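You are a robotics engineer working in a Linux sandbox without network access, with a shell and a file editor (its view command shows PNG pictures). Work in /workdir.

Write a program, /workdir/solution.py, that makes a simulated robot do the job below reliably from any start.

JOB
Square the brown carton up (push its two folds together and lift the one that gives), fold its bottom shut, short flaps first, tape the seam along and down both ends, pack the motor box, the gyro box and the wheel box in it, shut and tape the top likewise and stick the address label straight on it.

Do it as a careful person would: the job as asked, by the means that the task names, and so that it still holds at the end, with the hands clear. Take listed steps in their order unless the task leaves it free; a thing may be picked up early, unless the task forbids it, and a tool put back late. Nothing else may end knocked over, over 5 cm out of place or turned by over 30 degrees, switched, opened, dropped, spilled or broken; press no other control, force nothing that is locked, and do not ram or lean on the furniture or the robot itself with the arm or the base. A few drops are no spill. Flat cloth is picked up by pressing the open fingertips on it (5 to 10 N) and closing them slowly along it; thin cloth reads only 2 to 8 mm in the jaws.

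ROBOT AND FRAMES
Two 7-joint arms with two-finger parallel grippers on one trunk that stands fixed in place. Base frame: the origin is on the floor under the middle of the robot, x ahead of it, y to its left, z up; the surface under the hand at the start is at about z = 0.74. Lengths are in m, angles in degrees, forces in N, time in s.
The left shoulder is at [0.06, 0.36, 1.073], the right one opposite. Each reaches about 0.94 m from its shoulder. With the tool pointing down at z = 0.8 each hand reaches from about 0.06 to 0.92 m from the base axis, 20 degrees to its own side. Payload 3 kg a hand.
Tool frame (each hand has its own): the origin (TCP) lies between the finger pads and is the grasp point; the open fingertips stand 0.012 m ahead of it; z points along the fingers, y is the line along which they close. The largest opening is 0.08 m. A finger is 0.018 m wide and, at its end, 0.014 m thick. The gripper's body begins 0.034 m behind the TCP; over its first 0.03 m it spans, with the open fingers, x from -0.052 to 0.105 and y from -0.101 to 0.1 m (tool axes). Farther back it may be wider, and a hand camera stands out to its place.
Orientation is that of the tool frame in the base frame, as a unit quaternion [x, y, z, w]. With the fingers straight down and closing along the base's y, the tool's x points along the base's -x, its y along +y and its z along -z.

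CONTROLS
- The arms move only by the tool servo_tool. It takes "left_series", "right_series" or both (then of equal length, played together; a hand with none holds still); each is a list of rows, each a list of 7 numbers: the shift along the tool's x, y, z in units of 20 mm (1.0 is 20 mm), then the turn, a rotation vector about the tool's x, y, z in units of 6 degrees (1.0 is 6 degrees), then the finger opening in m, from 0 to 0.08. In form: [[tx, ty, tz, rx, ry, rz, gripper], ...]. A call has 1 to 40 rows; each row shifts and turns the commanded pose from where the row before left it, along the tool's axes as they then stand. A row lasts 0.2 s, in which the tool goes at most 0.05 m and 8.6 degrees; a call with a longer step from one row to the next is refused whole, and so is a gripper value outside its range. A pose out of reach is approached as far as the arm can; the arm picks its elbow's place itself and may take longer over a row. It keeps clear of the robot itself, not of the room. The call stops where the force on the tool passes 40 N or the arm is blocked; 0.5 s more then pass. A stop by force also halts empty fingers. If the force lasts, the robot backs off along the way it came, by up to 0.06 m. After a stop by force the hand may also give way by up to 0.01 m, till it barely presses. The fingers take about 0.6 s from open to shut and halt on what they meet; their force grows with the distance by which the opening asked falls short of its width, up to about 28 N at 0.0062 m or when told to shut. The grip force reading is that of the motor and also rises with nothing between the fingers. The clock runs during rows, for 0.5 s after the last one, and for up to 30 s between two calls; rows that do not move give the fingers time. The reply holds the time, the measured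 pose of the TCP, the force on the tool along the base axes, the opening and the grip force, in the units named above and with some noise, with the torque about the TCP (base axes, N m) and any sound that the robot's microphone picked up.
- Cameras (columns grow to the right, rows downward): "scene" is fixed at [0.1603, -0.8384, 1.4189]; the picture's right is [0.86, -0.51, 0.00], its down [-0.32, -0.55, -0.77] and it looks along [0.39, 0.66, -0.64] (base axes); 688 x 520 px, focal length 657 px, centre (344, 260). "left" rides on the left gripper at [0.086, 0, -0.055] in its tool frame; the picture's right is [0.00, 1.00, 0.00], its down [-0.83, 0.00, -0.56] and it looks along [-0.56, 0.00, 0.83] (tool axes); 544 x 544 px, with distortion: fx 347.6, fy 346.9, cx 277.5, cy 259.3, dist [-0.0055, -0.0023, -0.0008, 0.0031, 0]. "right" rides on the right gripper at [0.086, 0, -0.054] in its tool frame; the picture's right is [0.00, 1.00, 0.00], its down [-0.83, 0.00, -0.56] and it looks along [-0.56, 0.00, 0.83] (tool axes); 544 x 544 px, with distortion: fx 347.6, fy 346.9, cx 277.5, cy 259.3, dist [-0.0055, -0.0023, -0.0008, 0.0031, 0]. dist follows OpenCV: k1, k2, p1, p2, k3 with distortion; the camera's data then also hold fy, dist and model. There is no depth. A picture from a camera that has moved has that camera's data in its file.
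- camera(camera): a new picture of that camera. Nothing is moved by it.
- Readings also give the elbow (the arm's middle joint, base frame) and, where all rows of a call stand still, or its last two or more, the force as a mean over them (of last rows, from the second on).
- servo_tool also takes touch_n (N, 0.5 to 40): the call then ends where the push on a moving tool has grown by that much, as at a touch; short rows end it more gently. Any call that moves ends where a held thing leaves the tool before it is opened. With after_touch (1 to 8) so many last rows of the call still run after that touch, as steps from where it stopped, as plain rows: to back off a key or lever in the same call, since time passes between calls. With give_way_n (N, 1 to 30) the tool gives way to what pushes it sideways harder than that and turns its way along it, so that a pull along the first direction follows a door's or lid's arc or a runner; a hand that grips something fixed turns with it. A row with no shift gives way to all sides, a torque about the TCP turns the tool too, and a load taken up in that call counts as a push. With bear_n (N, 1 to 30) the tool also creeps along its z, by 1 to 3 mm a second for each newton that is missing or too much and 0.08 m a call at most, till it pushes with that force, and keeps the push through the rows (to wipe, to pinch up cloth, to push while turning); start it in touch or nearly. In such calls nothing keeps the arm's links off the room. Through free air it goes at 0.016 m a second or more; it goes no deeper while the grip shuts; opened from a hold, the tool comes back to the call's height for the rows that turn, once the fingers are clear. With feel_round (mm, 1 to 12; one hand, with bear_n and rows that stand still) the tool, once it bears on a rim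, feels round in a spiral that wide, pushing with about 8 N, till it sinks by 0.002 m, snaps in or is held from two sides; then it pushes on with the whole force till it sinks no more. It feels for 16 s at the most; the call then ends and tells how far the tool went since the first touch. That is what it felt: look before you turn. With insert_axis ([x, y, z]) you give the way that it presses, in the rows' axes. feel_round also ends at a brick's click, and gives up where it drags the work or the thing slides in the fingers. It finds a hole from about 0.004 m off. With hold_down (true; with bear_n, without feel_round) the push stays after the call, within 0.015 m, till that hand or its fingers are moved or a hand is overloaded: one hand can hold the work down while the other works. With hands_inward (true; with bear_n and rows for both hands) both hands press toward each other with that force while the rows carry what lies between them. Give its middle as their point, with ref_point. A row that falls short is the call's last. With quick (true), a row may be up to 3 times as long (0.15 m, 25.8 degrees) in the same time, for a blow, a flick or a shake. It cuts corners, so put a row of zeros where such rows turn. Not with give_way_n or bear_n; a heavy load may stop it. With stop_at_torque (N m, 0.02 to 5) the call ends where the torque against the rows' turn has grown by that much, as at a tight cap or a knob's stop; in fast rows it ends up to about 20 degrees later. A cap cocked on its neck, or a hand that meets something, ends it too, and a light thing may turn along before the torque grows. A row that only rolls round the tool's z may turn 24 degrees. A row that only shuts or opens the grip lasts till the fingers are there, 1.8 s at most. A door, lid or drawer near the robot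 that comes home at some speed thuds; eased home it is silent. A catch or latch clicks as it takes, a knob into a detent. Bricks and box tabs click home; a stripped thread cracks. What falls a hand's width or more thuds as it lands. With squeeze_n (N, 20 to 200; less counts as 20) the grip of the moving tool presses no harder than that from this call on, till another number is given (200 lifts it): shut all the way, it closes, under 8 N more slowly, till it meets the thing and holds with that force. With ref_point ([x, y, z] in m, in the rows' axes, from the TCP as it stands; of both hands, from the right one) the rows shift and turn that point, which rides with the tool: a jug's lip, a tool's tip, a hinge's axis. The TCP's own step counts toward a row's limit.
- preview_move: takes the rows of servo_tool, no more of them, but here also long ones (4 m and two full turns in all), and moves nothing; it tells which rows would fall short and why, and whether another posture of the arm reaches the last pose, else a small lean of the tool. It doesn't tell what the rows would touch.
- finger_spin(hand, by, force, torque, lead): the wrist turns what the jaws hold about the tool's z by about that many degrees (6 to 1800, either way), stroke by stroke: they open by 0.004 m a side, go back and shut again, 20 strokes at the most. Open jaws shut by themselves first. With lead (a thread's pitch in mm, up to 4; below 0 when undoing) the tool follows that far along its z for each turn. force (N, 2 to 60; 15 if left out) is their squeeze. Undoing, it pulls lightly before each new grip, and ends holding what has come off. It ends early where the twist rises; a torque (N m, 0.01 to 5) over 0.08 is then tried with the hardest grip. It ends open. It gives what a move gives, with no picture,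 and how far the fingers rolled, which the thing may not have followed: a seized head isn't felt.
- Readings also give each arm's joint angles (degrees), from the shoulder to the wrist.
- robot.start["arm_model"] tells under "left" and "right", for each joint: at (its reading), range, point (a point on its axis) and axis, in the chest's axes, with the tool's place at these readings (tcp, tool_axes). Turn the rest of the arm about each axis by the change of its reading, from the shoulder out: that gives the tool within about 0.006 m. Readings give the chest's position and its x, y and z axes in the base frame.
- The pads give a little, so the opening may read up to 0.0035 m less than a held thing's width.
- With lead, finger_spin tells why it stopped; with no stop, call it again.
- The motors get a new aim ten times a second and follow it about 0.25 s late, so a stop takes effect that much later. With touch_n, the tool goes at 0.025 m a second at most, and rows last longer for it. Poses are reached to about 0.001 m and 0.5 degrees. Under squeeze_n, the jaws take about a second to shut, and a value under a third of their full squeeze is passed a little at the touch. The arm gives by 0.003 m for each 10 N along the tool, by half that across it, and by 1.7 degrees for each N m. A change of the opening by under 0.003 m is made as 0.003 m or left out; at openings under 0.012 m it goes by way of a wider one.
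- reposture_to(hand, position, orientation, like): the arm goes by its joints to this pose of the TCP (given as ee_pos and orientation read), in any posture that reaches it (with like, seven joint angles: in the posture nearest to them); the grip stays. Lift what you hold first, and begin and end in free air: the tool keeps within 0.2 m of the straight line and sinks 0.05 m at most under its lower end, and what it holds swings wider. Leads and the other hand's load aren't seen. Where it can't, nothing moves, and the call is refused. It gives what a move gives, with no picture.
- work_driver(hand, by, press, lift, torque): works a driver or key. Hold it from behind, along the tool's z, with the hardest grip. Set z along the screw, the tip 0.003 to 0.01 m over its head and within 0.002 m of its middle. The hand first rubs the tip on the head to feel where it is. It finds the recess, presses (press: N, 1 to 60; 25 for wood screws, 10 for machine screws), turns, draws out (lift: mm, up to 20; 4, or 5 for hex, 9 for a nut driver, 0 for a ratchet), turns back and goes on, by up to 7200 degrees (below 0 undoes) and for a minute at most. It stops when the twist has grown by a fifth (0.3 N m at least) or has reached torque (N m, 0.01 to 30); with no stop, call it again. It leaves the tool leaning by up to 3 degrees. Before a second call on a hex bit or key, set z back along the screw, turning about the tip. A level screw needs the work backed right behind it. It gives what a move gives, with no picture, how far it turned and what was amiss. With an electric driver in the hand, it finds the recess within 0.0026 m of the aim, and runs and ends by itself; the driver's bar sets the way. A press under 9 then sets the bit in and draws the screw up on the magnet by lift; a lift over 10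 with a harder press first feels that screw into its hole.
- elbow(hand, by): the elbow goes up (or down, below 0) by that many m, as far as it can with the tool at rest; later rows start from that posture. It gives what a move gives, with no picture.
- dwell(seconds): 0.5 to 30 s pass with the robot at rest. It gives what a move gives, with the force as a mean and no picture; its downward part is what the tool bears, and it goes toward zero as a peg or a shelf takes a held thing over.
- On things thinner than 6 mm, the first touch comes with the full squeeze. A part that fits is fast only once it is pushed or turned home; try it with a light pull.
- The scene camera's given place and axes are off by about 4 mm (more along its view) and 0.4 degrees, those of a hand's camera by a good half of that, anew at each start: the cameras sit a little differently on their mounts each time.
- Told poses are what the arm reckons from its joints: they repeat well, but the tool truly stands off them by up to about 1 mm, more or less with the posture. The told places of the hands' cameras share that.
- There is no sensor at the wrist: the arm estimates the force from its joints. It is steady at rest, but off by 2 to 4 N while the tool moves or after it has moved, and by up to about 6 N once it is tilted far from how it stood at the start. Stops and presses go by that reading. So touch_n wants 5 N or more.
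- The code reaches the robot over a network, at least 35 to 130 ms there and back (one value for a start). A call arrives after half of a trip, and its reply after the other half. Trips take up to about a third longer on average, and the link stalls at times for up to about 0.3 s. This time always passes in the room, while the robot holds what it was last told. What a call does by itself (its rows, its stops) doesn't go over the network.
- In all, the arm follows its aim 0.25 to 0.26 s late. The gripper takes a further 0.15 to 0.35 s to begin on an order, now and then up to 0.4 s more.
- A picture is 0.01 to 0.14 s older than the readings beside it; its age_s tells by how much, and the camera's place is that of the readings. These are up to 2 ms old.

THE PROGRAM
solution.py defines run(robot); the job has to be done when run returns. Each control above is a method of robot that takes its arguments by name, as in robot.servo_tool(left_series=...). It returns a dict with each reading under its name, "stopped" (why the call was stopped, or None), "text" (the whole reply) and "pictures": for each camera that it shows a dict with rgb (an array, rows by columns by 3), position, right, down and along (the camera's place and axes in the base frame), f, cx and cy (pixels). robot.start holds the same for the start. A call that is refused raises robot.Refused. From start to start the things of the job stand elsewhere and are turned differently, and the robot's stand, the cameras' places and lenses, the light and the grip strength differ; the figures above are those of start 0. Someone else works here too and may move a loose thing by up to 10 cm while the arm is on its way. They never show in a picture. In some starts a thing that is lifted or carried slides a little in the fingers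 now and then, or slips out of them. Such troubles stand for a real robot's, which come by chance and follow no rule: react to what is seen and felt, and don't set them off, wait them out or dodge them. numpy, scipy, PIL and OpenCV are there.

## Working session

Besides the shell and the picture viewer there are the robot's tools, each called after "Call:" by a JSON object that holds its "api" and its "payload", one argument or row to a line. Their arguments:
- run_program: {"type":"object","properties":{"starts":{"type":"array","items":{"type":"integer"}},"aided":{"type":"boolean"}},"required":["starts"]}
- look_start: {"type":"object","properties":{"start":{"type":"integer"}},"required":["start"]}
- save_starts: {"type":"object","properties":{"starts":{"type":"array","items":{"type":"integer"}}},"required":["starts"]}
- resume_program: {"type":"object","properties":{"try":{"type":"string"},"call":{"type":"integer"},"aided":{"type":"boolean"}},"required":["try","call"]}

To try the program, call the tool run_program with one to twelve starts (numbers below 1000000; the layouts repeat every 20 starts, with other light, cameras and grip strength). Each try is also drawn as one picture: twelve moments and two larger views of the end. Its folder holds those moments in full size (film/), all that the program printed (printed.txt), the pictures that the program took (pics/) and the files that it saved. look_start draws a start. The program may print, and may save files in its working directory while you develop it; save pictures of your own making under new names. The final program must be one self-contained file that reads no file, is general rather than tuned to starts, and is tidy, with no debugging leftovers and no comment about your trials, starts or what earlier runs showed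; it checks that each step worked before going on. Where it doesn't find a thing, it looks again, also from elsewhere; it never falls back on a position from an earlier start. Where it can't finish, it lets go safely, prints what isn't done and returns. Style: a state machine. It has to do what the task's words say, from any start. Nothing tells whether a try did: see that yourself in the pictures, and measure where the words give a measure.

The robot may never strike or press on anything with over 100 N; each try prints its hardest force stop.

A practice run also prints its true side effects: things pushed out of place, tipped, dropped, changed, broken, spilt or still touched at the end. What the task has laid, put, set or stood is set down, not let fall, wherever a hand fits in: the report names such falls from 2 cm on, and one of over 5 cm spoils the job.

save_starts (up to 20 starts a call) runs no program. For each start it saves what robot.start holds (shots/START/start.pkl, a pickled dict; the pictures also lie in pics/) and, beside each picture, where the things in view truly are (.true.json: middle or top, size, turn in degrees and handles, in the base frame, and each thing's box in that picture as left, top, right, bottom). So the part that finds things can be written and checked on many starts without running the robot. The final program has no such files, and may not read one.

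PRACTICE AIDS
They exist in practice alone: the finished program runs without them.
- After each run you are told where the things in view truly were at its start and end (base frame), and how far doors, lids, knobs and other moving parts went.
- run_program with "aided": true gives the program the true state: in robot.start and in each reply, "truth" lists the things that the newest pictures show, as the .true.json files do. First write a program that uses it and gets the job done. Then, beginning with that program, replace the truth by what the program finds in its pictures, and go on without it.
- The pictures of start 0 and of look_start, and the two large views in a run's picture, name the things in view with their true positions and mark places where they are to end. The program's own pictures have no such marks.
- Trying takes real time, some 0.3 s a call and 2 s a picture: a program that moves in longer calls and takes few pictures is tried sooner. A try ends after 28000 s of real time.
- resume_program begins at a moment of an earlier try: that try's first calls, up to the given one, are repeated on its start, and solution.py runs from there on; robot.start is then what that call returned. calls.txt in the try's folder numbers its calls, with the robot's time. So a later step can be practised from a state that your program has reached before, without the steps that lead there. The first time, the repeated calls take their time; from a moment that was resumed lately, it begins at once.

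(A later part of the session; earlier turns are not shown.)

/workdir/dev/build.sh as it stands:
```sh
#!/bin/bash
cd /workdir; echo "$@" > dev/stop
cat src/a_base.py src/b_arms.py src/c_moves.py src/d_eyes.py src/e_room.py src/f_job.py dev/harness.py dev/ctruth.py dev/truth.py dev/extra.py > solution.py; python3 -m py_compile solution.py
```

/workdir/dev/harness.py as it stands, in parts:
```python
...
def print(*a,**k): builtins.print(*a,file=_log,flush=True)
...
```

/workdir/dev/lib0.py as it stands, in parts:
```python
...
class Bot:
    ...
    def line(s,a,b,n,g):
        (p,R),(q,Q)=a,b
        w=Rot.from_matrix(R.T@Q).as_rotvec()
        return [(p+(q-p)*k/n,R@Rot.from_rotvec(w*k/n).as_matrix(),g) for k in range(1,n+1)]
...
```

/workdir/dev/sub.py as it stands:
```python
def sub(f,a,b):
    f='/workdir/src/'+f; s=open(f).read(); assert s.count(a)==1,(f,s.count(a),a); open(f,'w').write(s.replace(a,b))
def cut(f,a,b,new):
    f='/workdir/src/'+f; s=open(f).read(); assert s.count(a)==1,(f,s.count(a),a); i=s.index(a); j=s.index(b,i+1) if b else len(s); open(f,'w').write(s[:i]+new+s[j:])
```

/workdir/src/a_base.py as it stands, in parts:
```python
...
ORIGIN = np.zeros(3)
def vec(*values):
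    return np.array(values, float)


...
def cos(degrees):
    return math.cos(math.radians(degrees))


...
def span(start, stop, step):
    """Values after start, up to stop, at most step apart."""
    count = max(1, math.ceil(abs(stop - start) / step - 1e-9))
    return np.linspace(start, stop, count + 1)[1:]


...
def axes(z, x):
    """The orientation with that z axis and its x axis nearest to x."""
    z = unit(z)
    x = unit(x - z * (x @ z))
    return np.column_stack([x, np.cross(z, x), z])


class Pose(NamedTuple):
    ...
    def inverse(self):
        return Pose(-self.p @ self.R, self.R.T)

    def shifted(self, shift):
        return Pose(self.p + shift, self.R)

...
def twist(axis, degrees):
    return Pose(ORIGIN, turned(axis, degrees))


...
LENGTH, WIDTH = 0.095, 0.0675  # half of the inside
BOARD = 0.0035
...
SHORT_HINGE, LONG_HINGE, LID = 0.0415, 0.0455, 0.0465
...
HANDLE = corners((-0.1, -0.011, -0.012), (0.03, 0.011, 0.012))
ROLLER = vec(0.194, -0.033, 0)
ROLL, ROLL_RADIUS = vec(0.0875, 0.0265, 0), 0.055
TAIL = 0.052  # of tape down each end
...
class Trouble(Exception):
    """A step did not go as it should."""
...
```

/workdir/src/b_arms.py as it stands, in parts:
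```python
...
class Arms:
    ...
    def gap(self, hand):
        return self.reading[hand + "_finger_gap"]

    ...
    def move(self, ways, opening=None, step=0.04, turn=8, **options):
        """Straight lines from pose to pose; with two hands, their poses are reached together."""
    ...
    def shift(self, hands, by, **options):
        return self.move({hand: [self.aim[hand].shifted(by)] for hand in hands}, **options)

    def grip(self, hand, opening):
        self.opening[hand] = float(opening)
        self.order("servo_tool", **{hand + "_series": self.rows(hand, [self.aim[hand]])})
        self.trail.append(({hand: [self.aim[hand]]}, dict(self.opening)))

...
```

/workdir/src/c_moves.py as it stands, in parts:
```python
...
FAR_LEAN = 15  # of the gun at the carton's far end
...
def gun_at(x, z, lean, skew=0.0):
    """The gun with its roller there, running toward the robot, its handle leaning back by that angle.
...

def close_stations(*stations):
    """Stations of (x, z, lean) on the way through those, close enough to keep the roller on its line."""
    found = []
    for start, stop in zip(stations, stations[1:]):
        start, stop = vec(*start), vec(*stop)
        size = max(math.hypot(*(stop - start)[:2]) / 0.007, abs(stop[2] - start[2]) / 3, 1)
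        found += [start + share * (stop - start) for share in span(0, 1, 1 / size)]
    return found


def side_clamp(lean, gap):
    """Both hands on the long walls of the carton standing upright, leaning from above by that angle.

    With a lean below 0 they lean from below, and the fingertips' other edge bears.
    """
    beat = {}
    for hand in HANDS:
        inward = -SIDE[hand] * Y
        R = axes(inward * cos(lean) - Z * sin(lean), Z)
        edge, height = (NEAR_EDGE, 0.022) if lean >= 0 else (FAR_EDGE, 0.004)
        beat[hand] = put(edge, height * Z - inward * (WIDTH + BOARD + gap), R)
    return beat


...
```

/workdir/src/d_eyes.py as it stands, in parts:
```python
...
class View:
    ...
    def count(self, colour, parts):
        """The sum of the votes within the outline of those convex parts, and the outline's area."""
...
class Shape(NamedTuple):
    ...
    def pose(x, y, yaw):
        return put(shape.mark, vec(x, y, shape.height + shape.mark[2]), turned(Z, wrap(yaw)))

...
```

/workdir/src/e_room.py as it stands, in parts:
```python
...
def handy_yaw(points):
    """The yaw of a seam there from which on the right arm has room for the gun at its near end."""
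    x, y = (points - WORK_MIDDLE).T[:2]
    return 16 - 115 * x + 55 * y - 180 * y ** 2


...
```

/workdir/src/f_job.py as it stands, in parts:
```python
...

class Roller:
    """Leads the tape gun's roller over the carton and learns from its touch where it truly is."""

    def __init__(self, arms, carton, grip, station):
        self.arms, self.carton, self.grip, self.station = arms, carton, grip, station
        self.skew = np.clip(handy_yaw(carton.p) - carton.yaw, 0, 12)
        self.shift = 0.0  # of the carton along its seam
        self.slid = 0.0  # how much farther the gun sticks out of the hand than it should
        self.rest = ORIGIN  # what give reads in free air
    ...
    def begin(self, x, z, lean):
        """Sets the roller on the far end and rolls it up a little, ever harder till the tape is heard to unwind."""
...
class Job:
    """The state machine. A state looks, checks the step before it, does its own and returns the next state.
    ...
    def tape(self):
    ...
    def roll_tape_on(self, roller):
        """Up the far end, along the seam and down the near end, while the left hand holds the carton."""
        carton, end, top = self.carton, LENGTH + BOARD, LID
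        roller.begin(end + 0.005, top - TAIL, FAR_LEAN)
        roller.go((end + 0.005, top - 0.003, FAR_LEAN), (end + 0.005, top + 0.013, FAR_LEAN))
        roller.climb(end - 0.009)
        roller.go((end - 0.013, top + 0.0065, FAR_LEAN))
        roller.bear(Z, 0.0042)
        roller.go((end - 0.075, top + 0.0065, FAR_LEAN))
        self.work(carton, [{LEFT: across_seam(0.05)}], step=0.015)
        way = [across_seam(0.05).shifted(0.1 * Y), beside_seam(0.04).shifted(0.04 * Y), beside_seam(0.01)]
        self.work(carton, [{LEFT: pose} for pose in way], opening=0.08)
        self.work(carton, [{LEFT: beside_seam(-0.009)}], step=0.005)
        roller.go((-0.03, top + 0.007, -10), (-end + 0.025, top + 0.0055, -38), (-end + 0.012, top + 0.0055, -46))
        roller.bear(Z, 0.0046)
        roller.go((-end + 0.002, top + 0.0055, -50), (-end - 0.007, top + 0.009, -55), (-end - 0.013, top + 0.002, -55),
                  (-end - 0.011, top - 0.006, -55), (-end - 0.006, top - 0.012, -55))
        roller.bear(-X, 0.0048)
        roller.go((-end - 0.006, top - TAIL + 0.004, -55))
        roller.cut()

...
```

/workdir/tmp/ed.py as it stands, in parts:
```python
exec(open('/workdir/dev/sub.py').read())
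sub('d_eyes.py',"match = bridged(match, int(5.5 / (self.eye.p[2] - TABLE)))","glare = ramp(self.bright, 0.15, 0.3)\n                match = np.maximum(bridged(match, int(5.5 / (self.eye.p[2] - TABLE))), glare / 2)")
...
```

```bash
cd /workdir; for r in 090_start59 091_start59; do echo "## $r"; cat runs/$r/log.txt | cut -c1-170 | head -60; done; diff <(sed -n '/^class Roller/,/^STEPS/p' runs/091_start59/solution.py) <(sed -n '/^class Roller/,/^STEPS/p' src/f_job.py); tail -22 runs/091_start59/solution.py | cut -c1-220
```

```text
## 090_start59
resumed /workdir/runs/088_start59/ck_179_tape.pkl
   r 185 [124. -11.  15.] give [-0.8  0.8 -1.7] off 0.0 0.0 [ 3.  3. -3.] 22.0 sw -0.2 tip 0.4 slid 0.5  
   r 187 [104.  -5.  15.] give [ 4.1 -1.1 -1.2] off 0.0 0.0 [ 8.  4. -3.] 22.3 sw 2.0 tip 0.9 slid 0.5  
   r 189 [104.  -4.  15.] give [ 4.4 -1.5 -1. ] off -2.1 0.0 [ 8.  4. -4.] 22.7 sw 2.4 tip 0.3 slid 0.9  
   r 191 [104.  16.  15.] give [ 3.9 -2.4 -0.6] off -2.1 0.0 [ 8.  3. -4.] 22.7 sw 2.5 tip 0.5 slid 1.2  
   r 193 [124.  16.  15.] give [-0.2 -1.2  0.4] off -2.1 0.0 [ 3.  3. -4.] 22.0 sw -0.0 tip 0.6 slid -0.3  
   r 195 [124. -11.  15.] give [-0.8 -1.3  0.5] off -2.1 0.0 [ 3.  4. -4.] 22.0 sw 0.0 tip 0.6 slid -0.1  
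   r 197 [104.  -5.  15.] give [ 4.8 -0.6 -1.4] off -2.1 0.0 [ 8.  3. -4.] 22.7 sw 2.4 tip 0.4 slid 0.1  
   r 199 [104.  16.  15.] give [ 4.4 -0.7 -2.3] off -2.1 0.0 [ 7.  3. -4.] 22.7 sw 2.4 tip 0.5 slid 0.1  
   r 201 [124.  16.  15.] give [ 0.4  0.  -0.8] off -2.1 0.0 [ 4.  3. -4.] 22.0 sw -0.1 tip 0.6 slid -1.0  
   r 203 [124. -11.  15.] give [-0.4 -0.3 -0.6] off -2.1 0.0 [ 4.  3. -4.] 22.0 sw 0.0 tip 0.6 slid -0.7  
   r 205 [104.  -5.  15.] give [ 4.9 -0.3 -0.8] off -2.1 0.0 [ 8.  3. -5.] 22.7 sw 2.4 tip 0.3 slid -0.7  
   r 207 [104.  16.  15.] give [ 4.8 -0.2 -1. ] off -2.1 0.0 [ 7.  3. -5.] 22.7 sw 2.6 tip 1.0 slid -1.5  
   r 209 [124.  16.  15.] give [ 0.6  0.5 -0.9] off -2.1 0.0 [ 4.  3. -5.] 22.0 sw 0.5 tip 1.0 slid -2.2  
   roller skew 5 shift -2.1 slid 0.0 gap 22.0
   r 211 [ 95. 126.   0.] give [ 1.  -0.1 -0.7] off -2.1 0.0 [ 4.  4. -5.] 22.0 sw -0.2 tip 0.6 slid -2.5  
tape: the tape did not stick
  216 t=417  l[0.452 -0.155 0.913] F[-4 0 21] g59.6 j4=121| r[0.506 -0.251 1.154] F[3 5 -4] g22.0 j4=126|  bbf=90.4 btf=1.7 fbf=90.4 lbf=92.4 lw=87.1 rbf=91.1 | C [0.496,
      l [ 48  23   1 121 -50  10  62] elbow [0.19 0.21 1.33]
      r [-48   2  34 126  71 111  48] elbow [ 0.15 -0.39  1.39]
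== put_gun_back call 217 t=418
end 217 418.2 not done: ['tape the bottom', 'pack the motor box', 'pack the gyro box', 'pack the wheel box', 'fold the top shut', 'tape the top', 'stick the label on']
## 091_start59
resumed /workdir/runs/088_start59/ck_179_tape.pkl
   r 185 [124. -11.  15.] give [-0.  -0.3 -1.9] off 0.0 0.0 [ 3.  3. -3.] 22.0 sw 0.3 tip 0.2 slid 0.9  
VAR 15 0 0 0
   r 187 [124. -11.  15.] give [-0.2  0.6 -1.9] off -2.0 0.0 [ 3.  4. -4.] 22.0 sw 0.3 tip 0.2 slid 1.0  
   r 189 [104.  -5.  15.] give [ 4.7  0.2 -3.5] off -2.0 0.0 [ 8.  4. -4.] 22.3 sw 2.3 tip 0.7 slid 0.6  
   r 191 [104.  16.  15.] give [ 4.1 -0.2 -3.7] off -2.0 0.0 [ 8.  4. -4.] 22.5 sw 2.1 tip 0.2 slid 0.9  
   r 193 [124.  16.  15.] give [-0.3 -0.  -2.6] off -2.0 0.0 [ 3.  3. -4.] 22.0 sw 0.4 tip 0.8 slid 0.7  
   r 195 [124. -11.  15.] give [-0.4  0.2 -2.1] off -2.0 0.0 [ 3.  3. -4.] 22.0 sw -0.3 tip 0.4 slid 0.1  
VAR 15 0 -0.005 0
   r 197 [124. -11.  15.] give [-0.4  0.5 -2.6] off -2.0 0.0 [ 4.  3. -4.] 22.0 sw 0.2 tip 0.2 slid 0.2  
   r 199 [104.  -5.  15.] give [ 3.4 -0.9 -3. ] off -2.0 0.0 [ 9.  3. -4.] 22.7 sw 2.4 tip 1.0 slid 0.3  
   r 201 [104.  16.  15.] give [ 3.5 -1.5 -3.2] off -2.0 0.0 [ 7.  3. -6.] 22.7 sw 2.3 tip 0.5 slid -0.4  
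   r 203 [124.  16.  15.] give [-0.6 -0.5 -2.4] off -2.0 0.0 [ 4.  4. -4.] 22.0 sw 0.3 tip 0.6 slid -0.6  
   r 205 [124. -11.  15.] give [-0.1 -0.9 -2.3] off -2.0 0.0 [ 3.  3. -5.] 22.0 sw 0.3 tip 0.5 slid -0.6  
VAR 15 0 0.005 0
   r 207 [124. -11.  15.] give [-0.7 -0.7 -2.5] off -2.0 0.0 [ 3.  3. -5.] 22.0 sw 0.3 tip 0.5 slid -0.9  
   r 209 [104.  -5.  15.] give [ 3.7 -0.7 -3.3] off -2.0 0.0 [ 7.  3. -4.] 22.7 sw 2.3 tip 0.8 slid -0.5  
   r 211 [104.  16.  15.] give [ 3.2 -1.  -4.1] off -2.0 0.0 [ 8.  3. -5.] 22.7 sw 2.8 tip 0.2 slid -0.6  
   r 213 [124.  16.  15.] give [-0.5 -0.3 -2.2] off -2.0 0.0 [ 4.  2. -4.] 22.0 sw -0.1 tip 1.1 slid -1.7  
   r 215 [124. -11.  15.] give [-0.8 -0.4 -2.8] off -2.0 0.0 [ 3.  3. -3.] 22.0 sw 0.4 tip 0.4 slid -2.0  
VAR 15 0 0 3
   r 217 [124. -11.  15.] give [-0.6 -1.3 -2.6] off -2.0 0.0 [ 3.  2. -4.] 22.0 sw 0.4 tip 0.8 slid -1.7  
   r 219 [104.  -5.  15.] give [ 4.2 -1.4 -3.5] off -2.0 0.0 [ 8.  3. -4.] 22.7 sw 2.7 tip 0.4 slid -1.5  
   r 221 [104.  16.  15.] give [ 2.6 -1.  -3.3] off -2.0 0.0 [ 8.  3. -5.] 22.9 sw 2.9 tip 0.3 slid -1.9 1 
   roller skew 5 shift -2.0 slid 0.0 gap 22.9
   SOUND 223 ['snap']
   r 223 [ 95. 126.   0.] give [-1.2 -1.  -3.2] off -2.0 0.0 [ 3.  4. -4.] 22.0 sw 0.6 tip 0.4 slid -2.8  snap
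== put_gun_back call 226 t=426
end 226 425.5 not done: ['tape the bottom', 'pack the motor box', 'pack the gyro box', 'pack the wheel box', 'fold the top shut', 'tape the top', 'stick the label on']
def gunstate(A):
    A.robot.keep=False; T=[t for t in A.robot.camera(camera='right').get('truth',[]) if t['name']=='red tape gun']; A.robot.keep=True
    if not T: return 'unseen'
    g=T[0]; H=A.pose(RIGHT); a,b=H.inverse()(g['centre']),H.inverse()(g['handles'][0]); d=a-b
    sw=math.degrees(math.atan2(d[1],-d[0])-math.atan2(0.0173,0.0943)); tip=math.degrees(math.atan2(d[2],-d[0]))
    return 'sw %.1f tip %.1f slid %.1f'%(sw,tip,1e3*((a+b)/2)[0]+5-17)
_go0=_go
def go(self,*sts):
    A=self.arms; h=len(A.heard); _go0(self,*sts); h=A.heard[h:]
    print('   r',A.robot.n,np.round(vec(*self.station)*[1e3,1e3,1]),'give',np.round(1e3*self.give(),1),'off %.1f %.1f'%(1e3*self.shift,1e3*self.slid),np.round(vec(*A.reading['right_ft_force'])@self.carton.R),'%.1f'%(1e3*
Roller.go=go

def roll_tape_on(self, roller):
    C=roller.carton; x,z=LENGTH+BOARD+0.005,LID-TAIL
    for lean,dy,dz,dyaw in VARS:
        roller.go((x+0.02,z-0.006,lean)); roller.carton=C@place(0.1,dy,dz,dyaw)@place(-0.1,0,0); roller.shift=-0.002
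        print('VAR',lean,dy,dz,dyaw); self.arms.heard=''
        roller.go((x+0.02,z-0.006,lean)); roller.go((x,z,lean)); roller.go((x,z+0.022,lean))
        if 'rip' in self.arms.heard: break
        roller.go((x+0.02,z+0.022,lean))
Job.roll_tape_on=roll_tape_on
VARS=[(15,0,0,0),(15,0,-0.005,0),(15,0,0.005,0),(15,0,0,3),(15,0,0,-3),(15,0.005,0,0),(15,-0.005,0,0),(20,0,0,0),(25,0,0,0),(30,0,0,0)]
```

```bash
cd /workdir; cat > dev/extra.py <<'EOF'

def gunstate(A):
    A.robot.keep=False; T=[t for t in A.robot.camera(camera='right').get('truth',[]) if t['name']=='red tape gun']; A.robot.keep=True
    if not T: return 'unseen'
    g=T[0]; H=A.pose(RIGHT); a,b=H.inverse()(g['centre']),H.inverse()(g['handles'][0]); d=a-b
    sw=math.degrees(math.atan2(d[1],-d[0])-math.atan2(0.0173,0.0943)); tip=math.degrees(math.atan2(d[2],-d[0]))
    return 'sw %.1f tip %.1f slid %.1f'%(sw,tip,1e3*((a+b)/2)[0]+5-17)
def lgo(r,*sts,say=True):
    A=r.arms; h=len(A.heard); way=[]
    sts=[vec(*s) for s in (r.st4,*sts)]
    for a,b in zip(sts,sts[1:]):
        n=max(math.hypot(*(b-a)[:2])/0.007,abs(b[2]-a[2])/3,abs(b[3]-a[3])/2,1)
        for sh in span(0,1,1/n):
            s=a+sh*(b-a); way.append(r.carton@gun_at(*s[:3],r.skew)@r.grip@twist(Z,s[3]))
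    r.st4=sts[-1]; r.station=sts[-1][:3]
    A.move({RIGHT:way+way[-1:]}); h=A.heard[h:]
    rot=Rotation.from_matrix(A.pose(RIGHT).R.T@A.aim[RIGHT].R).as_rotvec(degrees=True)[2]
    if say: print('   r',A.robot.n,np.round(r.st4*[1e3,1e3,1,1]),'rot %.1f'%rot,np.round(vec(*A.reading['right_ft_force'])@r.carton.R),'T%.2f'%(vec(*A.reading['right_ft_torque'])@A.pose(RIGHT).R[:,2]),'%.1f'%(1e3*A.gap(RIGHT)),gunstate(A),'j7 %.0f'%A.reading['right_joint angles'][6],h.count('rip') or '','snap' if 'snap' in h else '')
def roll_tape_on(self, r):
    x,z=LENGTH+BOARD+0.012,LID-TAIL; r.st4=(*r.station,0)
    print('grip force',self.arms.reading['right_finger_force'])
    for lean,l0,l1 in VARS:
        print('VAR',lean,l0,l1)
        lgo(r,(x+0.015,z-0.004,lean,0)); lgo(r,(x,z,lean,0),(x,z,lean,l0)); lgo(r,(x,z+0.045,lean,l1))
        lgo(r,(x,z+0.045,lean,0),(x+0.02,z+0.05,lean,0),(x+0.02,LID+0.09,5,0),say=False)
Job.roll_tape_on=roll_tape_on
VARS=[(15,3,3),(15,3,8),(15,8,8),(15,6,14),(15,14,14),(15,10,20),(25,3,8),(8,6,14)]
EOF
dev/build.sh put_gun_back trouble
```

```text
(no output)
```

Call:
{"api": "resume_program", "payload": {
  "try": "088_start59",
  "call": 179,
  "aided": true
}}

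```text
start 59: the program ran to its end; ended at 511 s after 64 calls; force stops 0; side effects: parcel back bottom is still touched; parcel front bottom is still touched; parcel gun is still touched; picture: runs/094_start59/film.png
truly, at the start (base frame, m): motor box middle [0.37, 0.043, 0.758], turned 42.0 degrees; brown carton inside top [0.478, -0.194, 0.811], turned -22.0 degrees; gyro box middle [0.385, 0.213, 0.753], turned 41.0 degrees; wheel box middle [0.511, 0.178, 0.755], turned -134.0 degrees; address label middle [0.553, 0.053, 0.815], turned -109.0 degrees; brown carton back bottom flap middle [0.588, -0.283, 0.75], turned to 0.0 degrees (shut 90.0, open 0.0); red tape gun middle [0.548, -0.417, 0.769], turned 18.0 degrees; brown carton back wall middle [0.618, -0.21, 0.75], turned to 178.0 degrees (shut 90.0, open 0.0); brown carton front bottom flap middle [0.463, -0.232, 0.742], turned to 0.0 degrees (shut 90.0, open 0.0); brown carton back top flap middle [0.648, -0.136, 0.75], turned to 0.0 degrees (shut 90.0, open 0.0); brown carton left bottom flap middle [0.439, -0.218, 0.748], turned to 0.0 degrees (shut 90.0, open 0.0); brown carton left wall middle [0.467, -0.148, 0.748], turned to 2.0 degrees (shut 90.0, open 0.0); label feeder middle [0.589, 0.04, 0.777], turned -109.0 degrees; brown carton front top flap middle [0.523, -0.085, 0.742], turned to 0.0 degrees (shut 90.0, open 0.0); brown carton left top flap middle [0.496, -0.078, 0.748], turned to 0.0 degrees (shut 90.0, open 0.0); carton leaflet middle [0.866, -0.115, 0.873], turned -85.0 degrees
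truly, at the end (base frame, m): brown carton middle [0.496, -0.069, 0.853], turned -165.0 degrees; motor box middle [0.429, 0.1, 0.758], turned 27.0 degrees; brown carton inside top [0.514, -0.136, 0.892], turned -165.0 degrees; gyro box middle [0.385, 0.213, 0.753], turned 41.0 degrees; wheel box middle [0.511, 0.178, 0.755], turned -124.0 degrees; address label middle [0.553, 0.053, 0.815], turned -109.0 degrees; brown carton right bottom flap middle [0.451, -0.154, 0.893], turned to 91.0 degrees (shut 90.0, open 0.0); brown carton back bottom flap middle [0.516, -0.171, 0.897], turned to 90.4 degrees (shut 90.0, open 0.0); brown carton right wall middle [0.417, -0.161, 0.853], turned to 87.1 degrees (shut 90.0, open 0.0); brown carton front bottom flap middle [0.505, -0.102, 0.897], turned to 90.4 degrees (shut 90.0, open 0.0); red tape gun middle [0.517, -0.248, 1.081], turned -111.0 degrees; brown carton back wall middle [0.525, -0.204, 0.853], turned to 92.9 degrees (shut 90.0, open 0.0); brown carton left bottom flap middle [0.571, -0.119, 0.892], turned to 92.4 degrees (shut 90.0, open 0.0); brown carton right top flap middle [0.417, -0.161, 0.778], turned to -0.0 degrees (shut 90.0, open 0.0); brown carton left wall middle [0.604, -0.112, 0.853], turned to 87.1 degrees (shut 90.0, open 0.0); brown carton front top flap middle [0.496, -0.069, 0.774], turned to 0.1 degrees (shut 90.0, open 0.0)
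truly, parts that move: brown carton back bottom flap turns from 90 (shut) to 0 (open) degrees: 0 at the start, 0 to 90.4 on the way, 90.4 at the end; brown carton back wall turns from 90 (shut) to 0 (open) degrees: 178 at the start, 92.9 to 178 on the way, 92.9 at the end; brown carton front bottom flap turns from 90 (shut) to 0 (open) degrees: 0 at the start, 0 to 90.4 on the way, 90.4 at the end; brown carton back top flap turns from 90 (shut) to 0 (open) degrees: 0 at the start, 0 to 0 on the way, 0 at the end; brown carton left bottom flap turns from 90 (shut) to 0 (open) degrees: 0 at the start, 0 to 92.4 on the way, 92.4 at the end; brown carton left wall turns from 90 (shut) to 0 (open) degrees: 2 at the start, 2 to 87.1 on the way, 87.1 at the end; brown carton front top flap turns from 90 (shut) to 0 (open) degrees: 0 at the start, -0.4 to 0.2 on the way, 0.1 at the end; brown carton left top flap turns from 90 (shut) to 0 (open) degrees: 0 at the start, 0 to 0 on the way, 0 at the end
```

```bash
cd /workdir; cat runs/094_start59/log.txt | cut -c1-160
```

```text
resumed /workdir/runs/088_start59/ck_179_tape.pkl
grip force 22.3
VAR 15 3 3
   r 185 [126.  -9.  15.   0.] rot -0.2 [ 3.  3. -3.] T0.07 22.0 sw -0.1 tip 0.1 slid 0.6 j7 69  
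   r 187 [110.  -5.  15.   3.] rot 1.3 [ 7.  4. -4.] T-0.54 22.3 sw 1.5 tip 0.5 slid 0.8 j7 69  
   r 189 [110.  40.  15.   3.] rot 0.9 [ 7.  3. -4.] T-0.54 22.5 sw 2.6 tip 1.1 slid 0.5 j7 73  
VAR 15 3 8
   r 192 [126.  -9.  15.   0.] rot -0.0 [ 3.  3. -4.] T0.09 22.0 sw 0.6 tip 0.9 slid 0.0 j7 69  
   r 194 [110.  -5.  15.   3.] rot 1.0 [ 7.  2. -5.] T-0.45 22.7 sw 2.2 tip 0.0 slid -0.5 j7 70  
   r 196 [110.  40.  15.   8.] rot 1.3 [ 8.  3. -4.] T-0.56 24.1 sw 7.5 tip -0.0 slid -0.0 j7 78 1 
   SOUND 198 ['snap']
VAR 15 8 8
   r 199 [126.  -9.  15.   0.] rot -0.1 [ 3.  4. -3.] T-0.06 22.0 sw -0.1 tip 0.4 slid -2.7 j7 69  
   r 201 [110.  -5.  15.   8.] rot 1.2 [ 8.  4. -4.] T-0.54 24.5 sw 7.6 tip -0.4 slid -3.3 j7 74  
   r 203 [110.  40.  15.   8.] rot 1.2 [ 7.  4. -5.] T-0.63 24.5 sw 7.8 tip 0.3 slid -3.1 j7 78 1 
   SOUND 205 ['snap']
VAR 15 6 14
   r 206 [126.  -9.  15.   0.] rot -0.3 [ 4.  4. -5.] T0.12 22.0 sw 0.6 tip 0.2 slid -5.9 j7 69  
   r 208 [110.  -5.  15.   6.] rot 1.0 [ 8.  4. -5.] T-0.64 23.9 sw 5.8 tip -0.2 slid -5.9 j7 73  
   r 210 [110.  40.  15.  14.] rot 1.3 [ 8.  4. -4.] T-0.87 26.8 sw 14.1 tip -0.1 slid -6.5 j7 84 1 
   SOUND 212 ['snap']
VAR 15 14 14
   r 213 [126.  -9.  15.   0.] rot -0.4 [ 3.  4. -3.] T0.17 22.0 sw 0.0 tip -0.1 slid -12.0 j7 69  
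   r 215 [110.  -5.  15.  14.] rot 1.4 [ 9.  4. -4.] T-0.71 27.2 sw 14.6 tip -0.5 slid -12.5 j7 80  
   r 217 [110.  40.  15.  14.] rot 1.3 [ 8.  4. -6.] T-0.63 27.2 sw 14.7 tip -0.5 slid -12.7 j7 83 1 
   SOUND 219 ['snap']
VAR 15 10 20
   r 220 [126.  -9.  15.   0.] rot -0.4 [ 4.  3. -4.] T0.11 22.0 sw 0.4 tip -0.9 slid -18.2 j7 69  
   r 222 [110.  -5.  15.  10.] rot 0.8 [ 8.  4. -4.] T-0.73 25.9 sw 12.3 tip -0.9 slid -18.5 j7 77  
   r 224 [110.  40.  15.  20.] rot 1.3 [ 8.  4. -7.] T-1.03 30.1 sw 21.3 tip -0.9 slid -19.7 j7 89 1 
   SOUND 226 ['snap']
VAR 25 3 8
   r 227 [126.  -9.  25.   0.] rot 0.0 [ 5.  3. -4.] T-0.36 22.0 sw -0.1 tip -0.7 slid -28.0 j7 81  
   r 229 [110.  -5.  25.   3.] rot 0.7 [ 7.  3. -3.] T-0.55 24.3 sw 7.4 tip -0.7 slid -28.6 j7 82  
   r 231 [110.  40.  25.   8.] rot 0.6 [ 8.  4. -4.] T-0.83 26.3 sw 12.3 tip -1.4 slid -28.5 j7 89  
VAR 8 6 14
   r 234 [126.  -9.   8.   0.] rot -0.3 [ 2.  4. -3.] T0.06 22.0 sw 0.1 tip -1.3 slid -33.7 j7 60  
   r 236 [110.  -5.   8.   6.] rot 0.6 [ 8.  4. -4.] T-0.68 24.3 sw 7.6 tip -1.3 slid -34.0 j7 64  
   r 238 [110.  40.   8.  14.] rot 1.2 [ 8.  3. -4.] T-0.91 27.2 sw 14.9 tip -2.0 slid -34.1 j7 75 1 
   SOUND 240 ['snap']
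   roller skew 5 shift 0.0 slid 0.0 gap 22.0
== put_gun_back call 243 t=511
end 243 511.1 not done: ['tape the bottom', 'pack the motor box', 'pack the gyro box', 'pack the wheel box', 'fold the top shut', 'tape the top', 'stick the lab
```

```bash
cd /workdir; cat > /tmp/e1.py <<'EOF'
exec(open('/workdir/dev/sub.py').read())
cut('src/c_moves.py','def close_stations','def side_clamp','''def close_stations(*stations):
    """Stations of (x, z, lean, lever) on the way through those, close enough to keep the roller on its line."""
    found = []
    for start, stop in zip(stations, stations[1:]):
        size = max(math.hypot(*(stop - start)[:2]) / 0.007, abs(stop[2] - start[2]) / 3, abs(stop[3] - start[3]) / 2, 1)
        found += [start + share * (stop - start) for share in span(0, 1, 1 / size)]
    return found


''')
cut('src/f_job.py','class Roller:','STEPS = ','''def station(x, z, lean, lever=0.0):
    return vec(x, z, lean, lever)


class Roller:
    """Leads the tape gun's roller over the carton and learns from its touch where it truly is.

    A station tells where the roller is, how the gun leans, and by what angle the hand is turned on beyond that.
    That levers the handle in the jaws, which is the only way to press hard enough on an end wall.
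    """

    def __init__(self, arms, carton, grip, start):
        self.arms, self.carton, self.grip, self.station = arms, carton, grip, station(*start)
        self.skew = np.clip(handy_yaw(carton.p) - carton.yaw, 0, 12)
        self.shift = 0.0  # of the carton along its seam
        self.slid = 0.0  # how much farther the gun sticks out of the hand than it should
        self.rest = ORIGIN  # what give reads in free air

    def go(self, *stops):
        """Through those stations; after a stop it goes on from where it is, once."""
        stops = [station(*stop) for stop in stops]
        way = [self.carton @ gun_at(x, z, lean, self.skew).shifted(self.shift * X) @ self.grip.shifted(-self.slid * X) @ twist(Z, lever)
               for x, z, lean, lever in close_stations(self.station, *stops)]
        self.station = stops[-1]
        try:
            self.arms.move({RIGHT: way + way[-1:]})
        except Lost:
            raise
        except Trouble:
            reached = min(range(len(way)), key=lambda i: np.linalg.norm(way[i].p - self.arms.aim[RIGHT].p))
            self.arms.move({RIGHT: way[reached:] + way[-1:]}, step=0.004)

    def give(self):
        """How far the roller stays behind its aim, in the carton's axes."""
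        roller = self.grip.inverse()(ROLLER)
        return (self.arms.pose(RIGHT)(roller) - self.arms.aim[RIGHT](roller)) @ self.carton.R - self.rest

    def bear(self, give):
        """Presses the roller on the lid till the arm gives by that much."""
        for _ in range(7):
            excess = self.give()[2] - give
            if abs(excess) < 0.001:
                return
            self.slid += np.clip(excess, -0.0055, 0.012) / cos(self.station[2])
            self.go(self.station + station(-0.0015, 0, 0))
        raise Trouble("the roller did not find the lid")

    def roll_on_wall(self, side, start, stop, lean, levers):
        """Rolls from start to stop on an end wall, ever harder till the tape is heard to unwind."""
        x = side * (LENGTH + BOARD + ROLLER_RADIUS)
        for lever in levers:
            self.go((x, start, lean, side * (lever - 7)))
            self.arms.heard = ""
            self.go((x, stop, lean, side * lever))
            if "rip" in self.arms.heard:
                self.slid += CREEP * lever * (side > 0)
                return
        raise Trouble("the tape did not stick")

    def climb(self, goal):
        """Leads the roller over the far edge to that x: upward while it is held back, else onward."""
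        for _ in range(14):
            if self.give()[0] > 0.003:
                self.slid += 0.003
                self.go(self.station)
            elif self.station[0] > goal:
                self.go(self.station - station(0.004, 0, 0))
            else:
                return
        raise Trouble("the roller did not get over the edge")

    def cut(self):
        """Tips the gun forward till its blade is heard to part the tape."""
        x, z, lean, _ = self.station
        self.arms.heard = ""
        for by in range(8, 29, 4):
            self.go((x, z - 0.0004 * (by + 2), lean + by, -3))
            if "snap" in self.arms.heard:
                return
        raise Trouble("the tape was not cut")

    def leave(self):
        """Takes the gun off the carton, up and to the right."""
        x, z, lean, _ = self.station
        clear = x + math.copysign(0.022, x) * (z < LID)
        self.go((clear, z, lean), (clear, LID + 0.05, 0.6 * lean), (np.clip(x, -LENGTH, LENGTH), LID + 0.08, 0))
        self.arms.shift([RIGHT], vec(-x, -0.15, 0))


''')
sub('src/a_base.py','ROLLER = vec(0.194, -0.033, 0)\n','ROLLER, ROLLER_RADIUS = vec(0.194, -0.033, 0), 0.012\nCREEP = 0.0004  # of the hanging gun out of the jaws, for each degree that it is levered in them\n')
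cut('src/f_job.py','        roller.begin(end + 0.005','        roller.go((end - 0.075','''        roller.go((end + 0.028, top - TAIL, FAR_LEAN))
        roller.rest = roller.give()
        roller.roll_on_wall(1, top - TAIL, top - 0.012, FAR_LEAN, (10, 15, 21))
        roller.go((end + ROLLER_RADIUS, top, FAR_LEAN, 3), (end + 0.007, top + 0.013, FAR_LEAN))
        roller.climb(end - 0.009)
        roller.go((end - 0.013, top + 0.0065, FAR_LEAN))
        roller.bear(0.0042)
''')
cut('src/f_job.py','        roller.bear(Z, 0.0046)','        roller.cut()','''        roller.bear(0.0046)
        roller.go((-end + 0.002, top + 0.0055, -50), (-end - 0.007, top + 0.009, -55), (-end - 0.013, top + 0.002, -55, -1))
        roller.roll_on_wall(-1, top - 0.008, top - TAIL + 0.004, -55, (12, 17, 23))
''')
EOF
python3 /tmp/e1.py; cat > dev/extra_roller.py <<'EOF'

def gunstate(A):
    A.robot.keep=False; T=[t for t in A.robot.camera(camera='right').get('truth',[]) if t['name']=='red tape gun']; A.robot.keep=True
    if not T: return 'unseen'
    g=T[0]; H=A.pose(RIGHT); a,b=H.inverse()(g['centre']),H.inverse()(g['handles'][0]); d=a-b
    sw=math.degrees(math.atan2(d[1],-d[0])-math.atan2(0.0173,0.0943)); tip=math.degrees(math.atan2(d[2],-d[0]))
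    return 'sw %.1f tip %.1f out %.1f'%(sw,tip,-(1e3*((a+b)/2)[0]+5-17))
_go0=_go
def go(self,*sts):
    A=self.arms; h=len(A.heard); _go0(self,*sts); h=A.heard[h:]
    print('   r',A.robot.n,np.round(vec(*self.station)*[1e3,1e3,1,1]),'give',np.round(1e3*self.give(),1)[::2],'slid %.1f'%(1e3*self.slid),np.round(vec(*A.reading['right_ft_force'])@self.carton.R)[::2],'T%.2f'%(vec(*A.reading['right_ft_torque'])@A.pose(RIGHT).R[:,2]),'%.1f'%(1e3*A.gap(RIGHT)),gunstate(A),h.count('rip') or '','snap' if 'snap' in h else '')
Roller.go=go
EOF
cp dev/extra_roller.py dev/extra.py; grep -n "_go\b\|Roller\|roller" dev/truth.py dev/ctruth.py; dev/build.sh turn_over trouble
```

```text
dev/truth.py:47:_go=Roller.go
dev/truth.py:49:    _go(self,*st); A=self.arms
dev/truth.py:50:    if VERB: print('   roller',A.robot.n,np.round(vec(*self.station)*[1e3,1e3,1]),'give',np.round(1e3*self.give(),1),'off %.1f %.1f'%(1e3*self.shift,1e3*self.slid),np.round(vec(*A.reading['right_ft_force'])@self.carton.R),A.gap(RIGHT))
dev/truth.py:51:Roller.go=go
dev/truth.py:52:_leave=Roller.leave
dev/truth.py:53:def leave(self): print('   roller skew %.0f shift %.1f slid %.1f gap %.1f'%(self.skew,1e3*self.shift,1e3*self.slid,1e3*self.arms.gap(RIGHT))); _leave(self)
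dev/truth.py:54:Roller.leave=leave
dev/truth.py:73:        else: job.let_go()Traceback (most recent call last):
  File "/tmp/e1.py", line 2, in <module>
    cut('src/c_moves.py','def close_stations','def side_clamp','''def close_stations(*stations):
    ~~~^^^^^^^^^^^^^^^^^^^^^^^^^^^^^^^^^^^^^^^^^^^^^^^^^^^^^^^^^^^^^^^^^^^^^^^^^^^^^^^^^^^^^^^^^
        """Stations of (x, z, lean, lever) on the way through those, close enough to keep the roller on its line."""
        ^^^^^^^^^^^^^^^^^^^^^^^^^^^^^^^^^^^^^^^^^^^^^^^^^^^^^^^^^^^^^^^^^^^^^^^^^^^^^^^^^^^^^^^^^^^^^^^^^^^^^^^^^^^^
    ...<6 lines>...
    
    
    ''')
    ^^^^
  File "<string>", line 4, in cut
FileNotFoundError: [Errno 2] No such file or directory: '/workdir/src/src/c_moves.py'
```

```bash
cd /workdir; sed -i "s#'src/#'#g" /tmp/e1.py; python3 /tmp/e1.py; sed -i '47,51d' dev/truth.py; sed -i "s/ shift %.1f slid/ slid/; s/1e3\*self.shift,//" dev/truth.py; cat dev/truth.py | cut -c1-260; grep -h "roller skew" runs/088_*/log.txt runs/087*/log.txt
```

```text
SPY=[None]; QUAL=[0]
_fit=fit
def fit(*a):
    r=_fit(*a); QUAL[0]=r[1]; return r
def _wrap(name,report):
    f=globals()[name]
    def g(*a,**k):
        try: r=f(*a,**k)
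        except Trouble as e: print('   %d %s: %s q%.2f'%(SPY[0].n,name,e,QUAL[0])); raise
        T={}
        for v in a[0]: T.update(getattr(v,'T',{}))
        print('   %d %s'%(SPY[0].n,report(r,T,*a)))
        return r
    globals()[name]=g
def _shape(P,T,views,shape,*a):
    n=shape.name; e=''
    try:
        if n=='carton': t=T['C']; Q=place(*t['centre'][:2],TABLE,t['yaw'])@place(0.069,0,0)
        elif n=='tape gun': t=T['red tape gun']; Q=place(*t['centre'][:2],GUN_HEIGHT,t['yaw'])@place(-0.0523,-0.0173,0)
        elif n=='label feeder': t=T['address label']; Q=place(*t['centre'][:2],0.815,t['yaw']+90)@place(0.038,0,0)
        elif n=='label': t=T['address label']; Q=place(*t['centre'][:2],0.833,t['yaw']+90)
        else: t=T[n]; Q=place(*t['centre'],t['yaw'])
        e='err '+perr(P,Q,shape.period)
    except KeyError: pass
    q=agreement(views,[(c,w,[P(p) for p in ps]) for c,w,ps in shape.layers])
    return '%s at %.3f %.3f %.0f %s q%.2f'%(n,*P.p[:2],P.yaw,e,q[0]/max(q[1],1))
def _tube(r,T,*a):
    e=''
    try: Q,sh=true_tube(T); e='err %s (%.1f)'%(perr(r[0],Q),sh)
    except Exception: pass
    return 'tube at %.3f %.3f %.0f shear %.1f %s q%.2f'%(*r[0].p[:2],r[0].yaw,r[1],e,QUAL[0])
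def _carton(r,T,*a):
    e=''; fs=lambda d:' '.join('%.0f'%x for x in d.values())
    try: Q,fl=true_carton(T,r[0]); e='(%s) err %s sh %s'%(fs(fl),perr(r[0],Q),T.get('C left wall',{}).get('now'))
    except Exception: pass
    return 'carton at %.3f %.3f %.0f flaps %s %s q%.2f'%(*r[0].p[:2],r[0].yaw,fs(r[1]),e,QUAL[0])
_wrap('fit_shape',_shape); _wrap('find_tube',_tube); _wrap('find_carton',_carton); _wrap('is_taped',lambda r,*a:'taped %s'%r)
_picture=Job.picture
def picture(self,hand):
    v=_picture(self,hand); v.T=self.robot.last; g=v.T.get('red tape gun')
    if g and hand==RIGHT and self.arms.holds(RIGHT):
        a,b=1e3*v.hand.inverse()(g['centre'])-vec(-35,17,0),1e3*v.hand.inverse()(g["handles"][0])-vec(59,0,0)
        if max(np.abs(a).max(),np.abs(b).max())>2.5: print('   gun in hand',np.round(a),np.round(b))
    return v
Job.picture=picture
_leave=Roller.leave
def leave(self): print('   roller skew %.0f slid %.1f gap %.1f'%(self.skew,1e3*self.slid,1e3*self.arms.gap(RIGHT))); _leave(self)
Roller.leave=leave
_cc=Job.check_clamp
def cc(self):
    if self.arms.squeeze()<0.005: print('   squeeze %.1f'%(1e3*self.arms.squeeze()))
    _cc(self)
Job.check_clamp=cc
VERB=False
def run(robot):
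    job=Job(Spy(robot)); job.robot=job.arms.robot; SPY[0]=job.robot; job.robot.job=job; state=resume(job); first=state is not None; state=state or job.survey
    stop=open('/workdir/dev/stop').read().split()
    try:
        while state:
            if not first: mark(job,state.__name__)
            if state.__name__ in stop and not first: break
            first=False; n=sum(job.troubles.values())
            state=job.step(state)
            if sum(job.troubles.values())>n:
                peek(job,'scene','left','right'); joints(job)
                if 'trouble' in stop: break
        else: job.let_go()
    except Exception as e: print('FAIL',traceback.format_exc()[-700:])
    print('end',job.robot.n,job.arms.reading['time_s'],'not done:',[s for s in STEPS if s not in job.done])
_fih=find_slip
def find_slip(view,name,body,w):
    r=_fih(view,name,body,w); e=''
    if name in view.T: e='true %s tilt %s'%(np.round(1e3*(view.hand.inverse()(view.T[name]['centre'])-body.mean(0)),1),view.T[name].get('tilt'))
    if name!='red' or r.angle_to(twist(Z,0))>1.2: print('   in hand',name,np.round(1e3*(r(body)-body).mean(0),1),round(r.angle_to(twist(Z,0)),1),'q%.2f'%QUAL[0],e)
    return r
   roller skew 6 shift -1.9 slid 2.3 gap 22.0
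   roller skew 1 shift 1.4 slid 0.0 gap 22.0
   roller skew 2 shift 3.0 slid 1.9 gap 21.9
   roller skew 0 shift 1.6 slid 1.3 gap 21.9
   roller skew 3 shift -0.4 slid 0.0 gap 21.8
   roller skew 3 shift 0.6 slid 1.5 gap 21.8
   roller skew 1 shift 2.3 slid 2.0 gap 21.8
   roller skew 1 shift 5.5 slid 2.0 gap 22.9
   roller skew 1 shift 7.6 slid 1.4 gap 22.6
   roller skew 6 shift 2.9 slid 1.4 gap 22.4
   roller skew 0 shift 1.6 slid 1.1 gap 22.2
   roller skew 5 shift -3.3 slid 0.0 gap 22.0
   roller skew 5 shift -4.0 slid 0.0 gap 22.0
   roller skew 6 shift 0.0 slid -2.5 gap 22.1
   roller skew 6 shift 0.9 slid 0.0 gap 22.3
   roller skew 5 shift 0.0 slid 1.2 gap 22.2
   roller skew 7 shift 3.0 slid 1.9 gap 22.1
   roller skew 5 shift 4.3 slid 1.1 gap 22.2
```

```bash
cd /workdir; cat > /tmp/e1.py <<'EOF'
exec(open('/workdir/dev/sub.py').read())
sub('f_job.py','        self.shift = 0.0  # of the carton along its seam\n','')
sub('f_job.py','.shifted(self.shift * X) @',' @')
EOF
python3 /tmp/e1.py; dev/build.sh turn_over trouble
```

```text
(no output)
```

Call:
{"api": "resume_program", "payload": {
  "try": "088_start59",
  "call": 179,
  "aided": true
}}

```text
start 59: the program crashed; ended at 373 s after 0 calls; force stops 0; side effects: parcel back bottom is still touched; parcel front bottom is still touched; parcel gun is still touched; picture: runs/095_start59/film.png
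truly, at the start (base frame, m): motor box middle [0.37, 0.043, 0.758], turned 42.0 degrees; brown carton inside top [0.478, -0.194, 0.811], turned -22.0 degrees; gyro box middle [0.385, 0.213, 0.753], turned 41.0 degrees; wheel box middle [0.511, 0.178, 0.755], turned -134.0 degrees; address label middle [0.553, 0.053, 0.815], turned -109.0 degrees; brown carton back bottom flap middle [0.588, -0.283, 0.75], turned to 0.0 degrees (shut 90.0, open 0.0); red tape gun middle [0.548, -0.417, 0.769], turned 18.0 degrees; brown carton back wall middle [0.618, -0.21, 0.75], turned to 178.0 degrees (shut 90.0, open 0.0); brown carton front bottom flap middle [0.463, -0.232, 0.742], turned to 0.0 degrees (shut 90.0, open 0.0); brown carton back top flap middle [0.648, -0.136, 0.75], turned to 0.0 degrees (shut 90.0, open 0.0); brown carton left bottom flap middle [0.439, -0.218, 0.748], turned to 0.0 degrees (shut 90.0, open 0.0); brown carton left wall middle [0.467, -0.148, 0.748], turned to 2.0 degrees (shut 90.0, open 0.0); label feeder middle [0.589, 0.04, 0.777], turned -109.0 degrees; brown carton front top flap middle [0.523, -0.085, 0.742], turned to 0.0 degrees (shut 90.0, open 0.0); brown carton left top flap middle [0.496, -0.078, 0.748], turned to 0.0 degrees (shut 90.0, open 0.0); carton leaflet middle [0.866, -0.115, 0.873], turned -85.0 degrees
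truly, at the end (base frame, m): brown carton middle [0.496, -0.069, 0.853], turned -165.0 degrees; motor box middle [0.429, 0.1, 0.758], turned 27.0 degrees; brown carton inside top [0.513, -0.136, 0.891], turned -165.0 degrees; gyro box middle [0.385, 0.213, 0.753], turned 41.0 degrees; wheel box middle [0.511, 0.178, 0.755], turned -124.0 degrees; address label middle [0.553, 0.053, 0.815], turned -109.0 degrees; brown carton right bottom flap middle [0.45, -0.154, 0.893], turned to 91.1 degrees (shut 90.0, open 0.0); red tape gun middle [0.548, -0.417, 0.818], turned 18.0 degrees; brown carton back bottom flap middle [0.516, -0.172, 0.897], turned to 90.4 degrees (shut 90.0, open 0.0); brown carton right wall middle [0.416, -0.162, 0.853], turned to 87.1 degrees (shut 90.0, open 0.0); brown carton front bottom flap middle [0.504, -0.103, 0.897], turned to 90.4 degrees (shut 90.0, open 0.0); brown carton back wall middle [0.524, -0.205, 0.853], turned to 92.9 degrees (shut 90.0, open 0.0); brown carton left bottom flap middle [0.57, -0.12, 0.892], turned to 92.4 degrees (shut 90.0, open 0.0); new propeller middle [0.499, -0.56, 0.765], turned 0.0 degrees; brown carton right top flap middle [0.416, -0.161, 0.778], turned to -0.0 degrees (shut 90.0, open 0.0); brown carton left wall middle [0.604, -0.113, 0.853], turned to 87.1 degrees (shut 90.0, open 0.0)
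truly, parts that move: brown carton back bottom flap turns from 90 (shut) to 0 (open) degrees: 0 at the start, 0 to 90.4 on the way, 90.4 at the end; brown carton back wall turns from 90 (shut) to 0 (open) degrees: 178 at the start, 92.9 to 178 on the way, 92.9 at the end; brown carton front bottom flap turns from 90 (shut) to 0 (open) degrees: 0 at the start, 0 to 90.4 on the way, 90.4 at the end; brown carton back top flap turns from 90 (shut) to 0 (open) degrees: 0 at the start, 0 to 0 on the way, 0 at the end; brown carton left bottom flap turns from 90 (shut) to 0 (open) degrees: 0 at the start, 0 to 92.4 on the way, 92.4 at the end; brown carton left wall turns from 90 (shut) to 0 (open) degrees: 2 at the start, 2 to 87.1 on the way, 87.1 at the end; brown carton front top flap turns from 90 (shut) to 0 (open) degrees: 0 at the start, 0 to 0 on the way, 0 at the end; brown carton left top flap turns from 90 (shut) to 0 (open) degrees: 0 at the start, 0 to 0 on the way, 0 at the end
Traceback (most recent call last):
  File "solution.py", line 2051, in <module>
    _go0=_go
         ^^^
NameError: name '_go' is not defined
```

```bash
cd /workdir; cat runs/095_start59/log.txt | cut -c1-160
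```

```text
(no output)
```

```bash
cd /workdir; sed -i 's/^_go0=_go$/_go0=Roller.go/' dev/extra_roller.py; cp dev/extra_roller.py dev/extra.py; cat >> dev/build.sh <<'EOF'
OMP_NUM_THREADS=1 python3 -c "import runpy,os; os.chdir('/tmp'); runpy.run_path('/workdir/solution.py')" || echo BUILD BROKEN
EOF
dev/build.sh turn_over trouble; wc -l solution.py
```

```text
2055 solution.py
```

Call:
{"api": "resume_program", "payload": {
  "try": "088_start59",
  "call": 179,
  "aided": true
}}

```text
start 59: the program ran to its end; ended at 440 s after 56 calls; force stops 0; side effects: parcel front bottom is still touched; parcel gun is still touched; picture: runs/096_start59/film.png
truly, at the start (base frame, m): motor box middle [0.37, 0.043, 0.758], turned 42.0 degrees; brown carton inside top [0.478, -0.194, 0.811], turned -22.0 degrees; gyro box middle [0.385, 0.213, 0.753], turned 41.0 degrees; wheel box middle [0.511, 0.178, 0.755], turned -134.0 degrees; address label middle [0.553, 0.053, 0.815], turned -109.0 degrees; brown carton back bottom flap middle [0.588, -0.283, 0.75], turned to 0.0 degrees (shut 90.0, open 0.0); red tape gun middle [0.548, -0.417, 0.769], turned 18.0 degrees; brown carton back wall middle [0.618, -0.21, 0.75], turned to 178.0 degrees (shut 90.0, open 0.0); brown carton front bottom flap middle [0.463, -0.232, 0.742], turned to 0.0 degrees (shut 90.0, open 0.0); brown carton back top flap middle [0.648, -0.136, 0.75], turned to 0.0 degrees (shut 90.0, open 0.0); brown carton left bottom flap middle [0.439, -0.218, 0.748], turned to 0.0 degrees (shut 90.0, open 0.0); brown carton left wall middle [0.467, -0.148, 0.748], turned to 2.0 degrees (shut 90.0, open 0.0); label feeder middle [0.589, 0.04, 0.777], turned -109.0 degrees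; brown carton front top flap middle [0.523, -0.085, 0.742], turned to 0.0 degrees (shut 90.0, open 0.0); brown carton left top flap middle [0.496, -0.078, 0.748], turned to 0.0 degrees (shut 90.0, open 0.0); carton leaflet middle [0.866, -0.115, 0.873], turned -85.0 degrees
truly, at the end (base frame, m): brown carton middle [0.499, -0.065, 0.853], turned -162.0 degrees; brown carton inside top [0.52, -0.131, 0.892], turned -162.0 degrees; gyro box middle [0.385, 0.213, 0.753], turned 41.0 degrees; wheel box middle [0.511, 0.178, 0.755], turned -124.0 degrees; address label middle [0.553, 0.053, 0.815], turned -109.0 degrees; brown carton front bottom flap middle [0.509, -0.098, 0.897], turned to 90.4 degrees (shut 90.0, open 0.0); red tape gun middle [0.575, -0.294, 1.118], turned -67.0 degrees; brown carton right bottom flap middle [0.458, -0.152, 0.893], turned to 91.1 degrees (shut 90.0, open 0.0); brown carton back bottom flap middle [0.524, -0.166, 0.898], turned to 90.2 degrees (shut 90.0, open 0.0); brown carton left bottom flap middle [0.576, -0.111, 0.892], turned to 92.4 degrees (shut 90.0, open 0.0); brown carton right wall middle [0.425, -0.161, 0.853], turned to 87.2 degrees (shut 90.0, open 0.0); brown carton left wall middle [0.609, -0.103, 0.853], turned to 87.2 degrees (shut 90.0, open 0.0); brown carton front top flap middle [0.499, -0.065, 0.774], turned to 0.3 degrees (shut 90.0, open 0.0); brown carton back wall middle [0.535, -0.199, 0.853], turned to 92.8 degrees (shut 90.0, open 0.0); brown carton right top flap middle [0.425, -0.161, 0.778], turned to -0.0 degrees (shut 90.0, open 0.0); brown carton back top flap middle [0.535, -0.198, 0.774], turned to 1.1 degrees (shut 90.0, open 0.0)
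truly, parts that move: brown carton back bottom flap turns from 90 (shut) to 0 (open) degrees: 0 at the start, 0 to 90.4 on the way, 90.2 at the end; brown carton back wall turns from 90 (shut) to 0 (open) degrees: 178 at the start, 92.8 to 178 on the way, 92.8 at the end; brown carton front bottom flap turns from 90 (shut) to 0 (open) degrees: 0 at the start, 0 to 90.4 on the way, 90.4 at the end; brown carton back top flap turns from 90 (shut) to 0 (open) degrees: 0 at the start, 0 to 1.1 on the way, 1.1 at the end; brown carton left bottom flap turns from 90 (shut) to 0 (open) degrees: 0 at the start, 0 to 92.4 on the way, 92.4 at the end; brown carton left wall turns from 90 (shut) to 0 (open) degrees: 2 at the start, 2 to 87.2 on the way, 87.2 at the end; brown carton front top flap turns from 90 (shut) to 0 (open) degrees: 0 at the start, -0.4 to 1 on the way, 0.3 at the end; brown carton left top flap turns from 90 (shut) to 0 (open) degrees: 0 at the start, 0 to 0 on the way, 0 at the end
```

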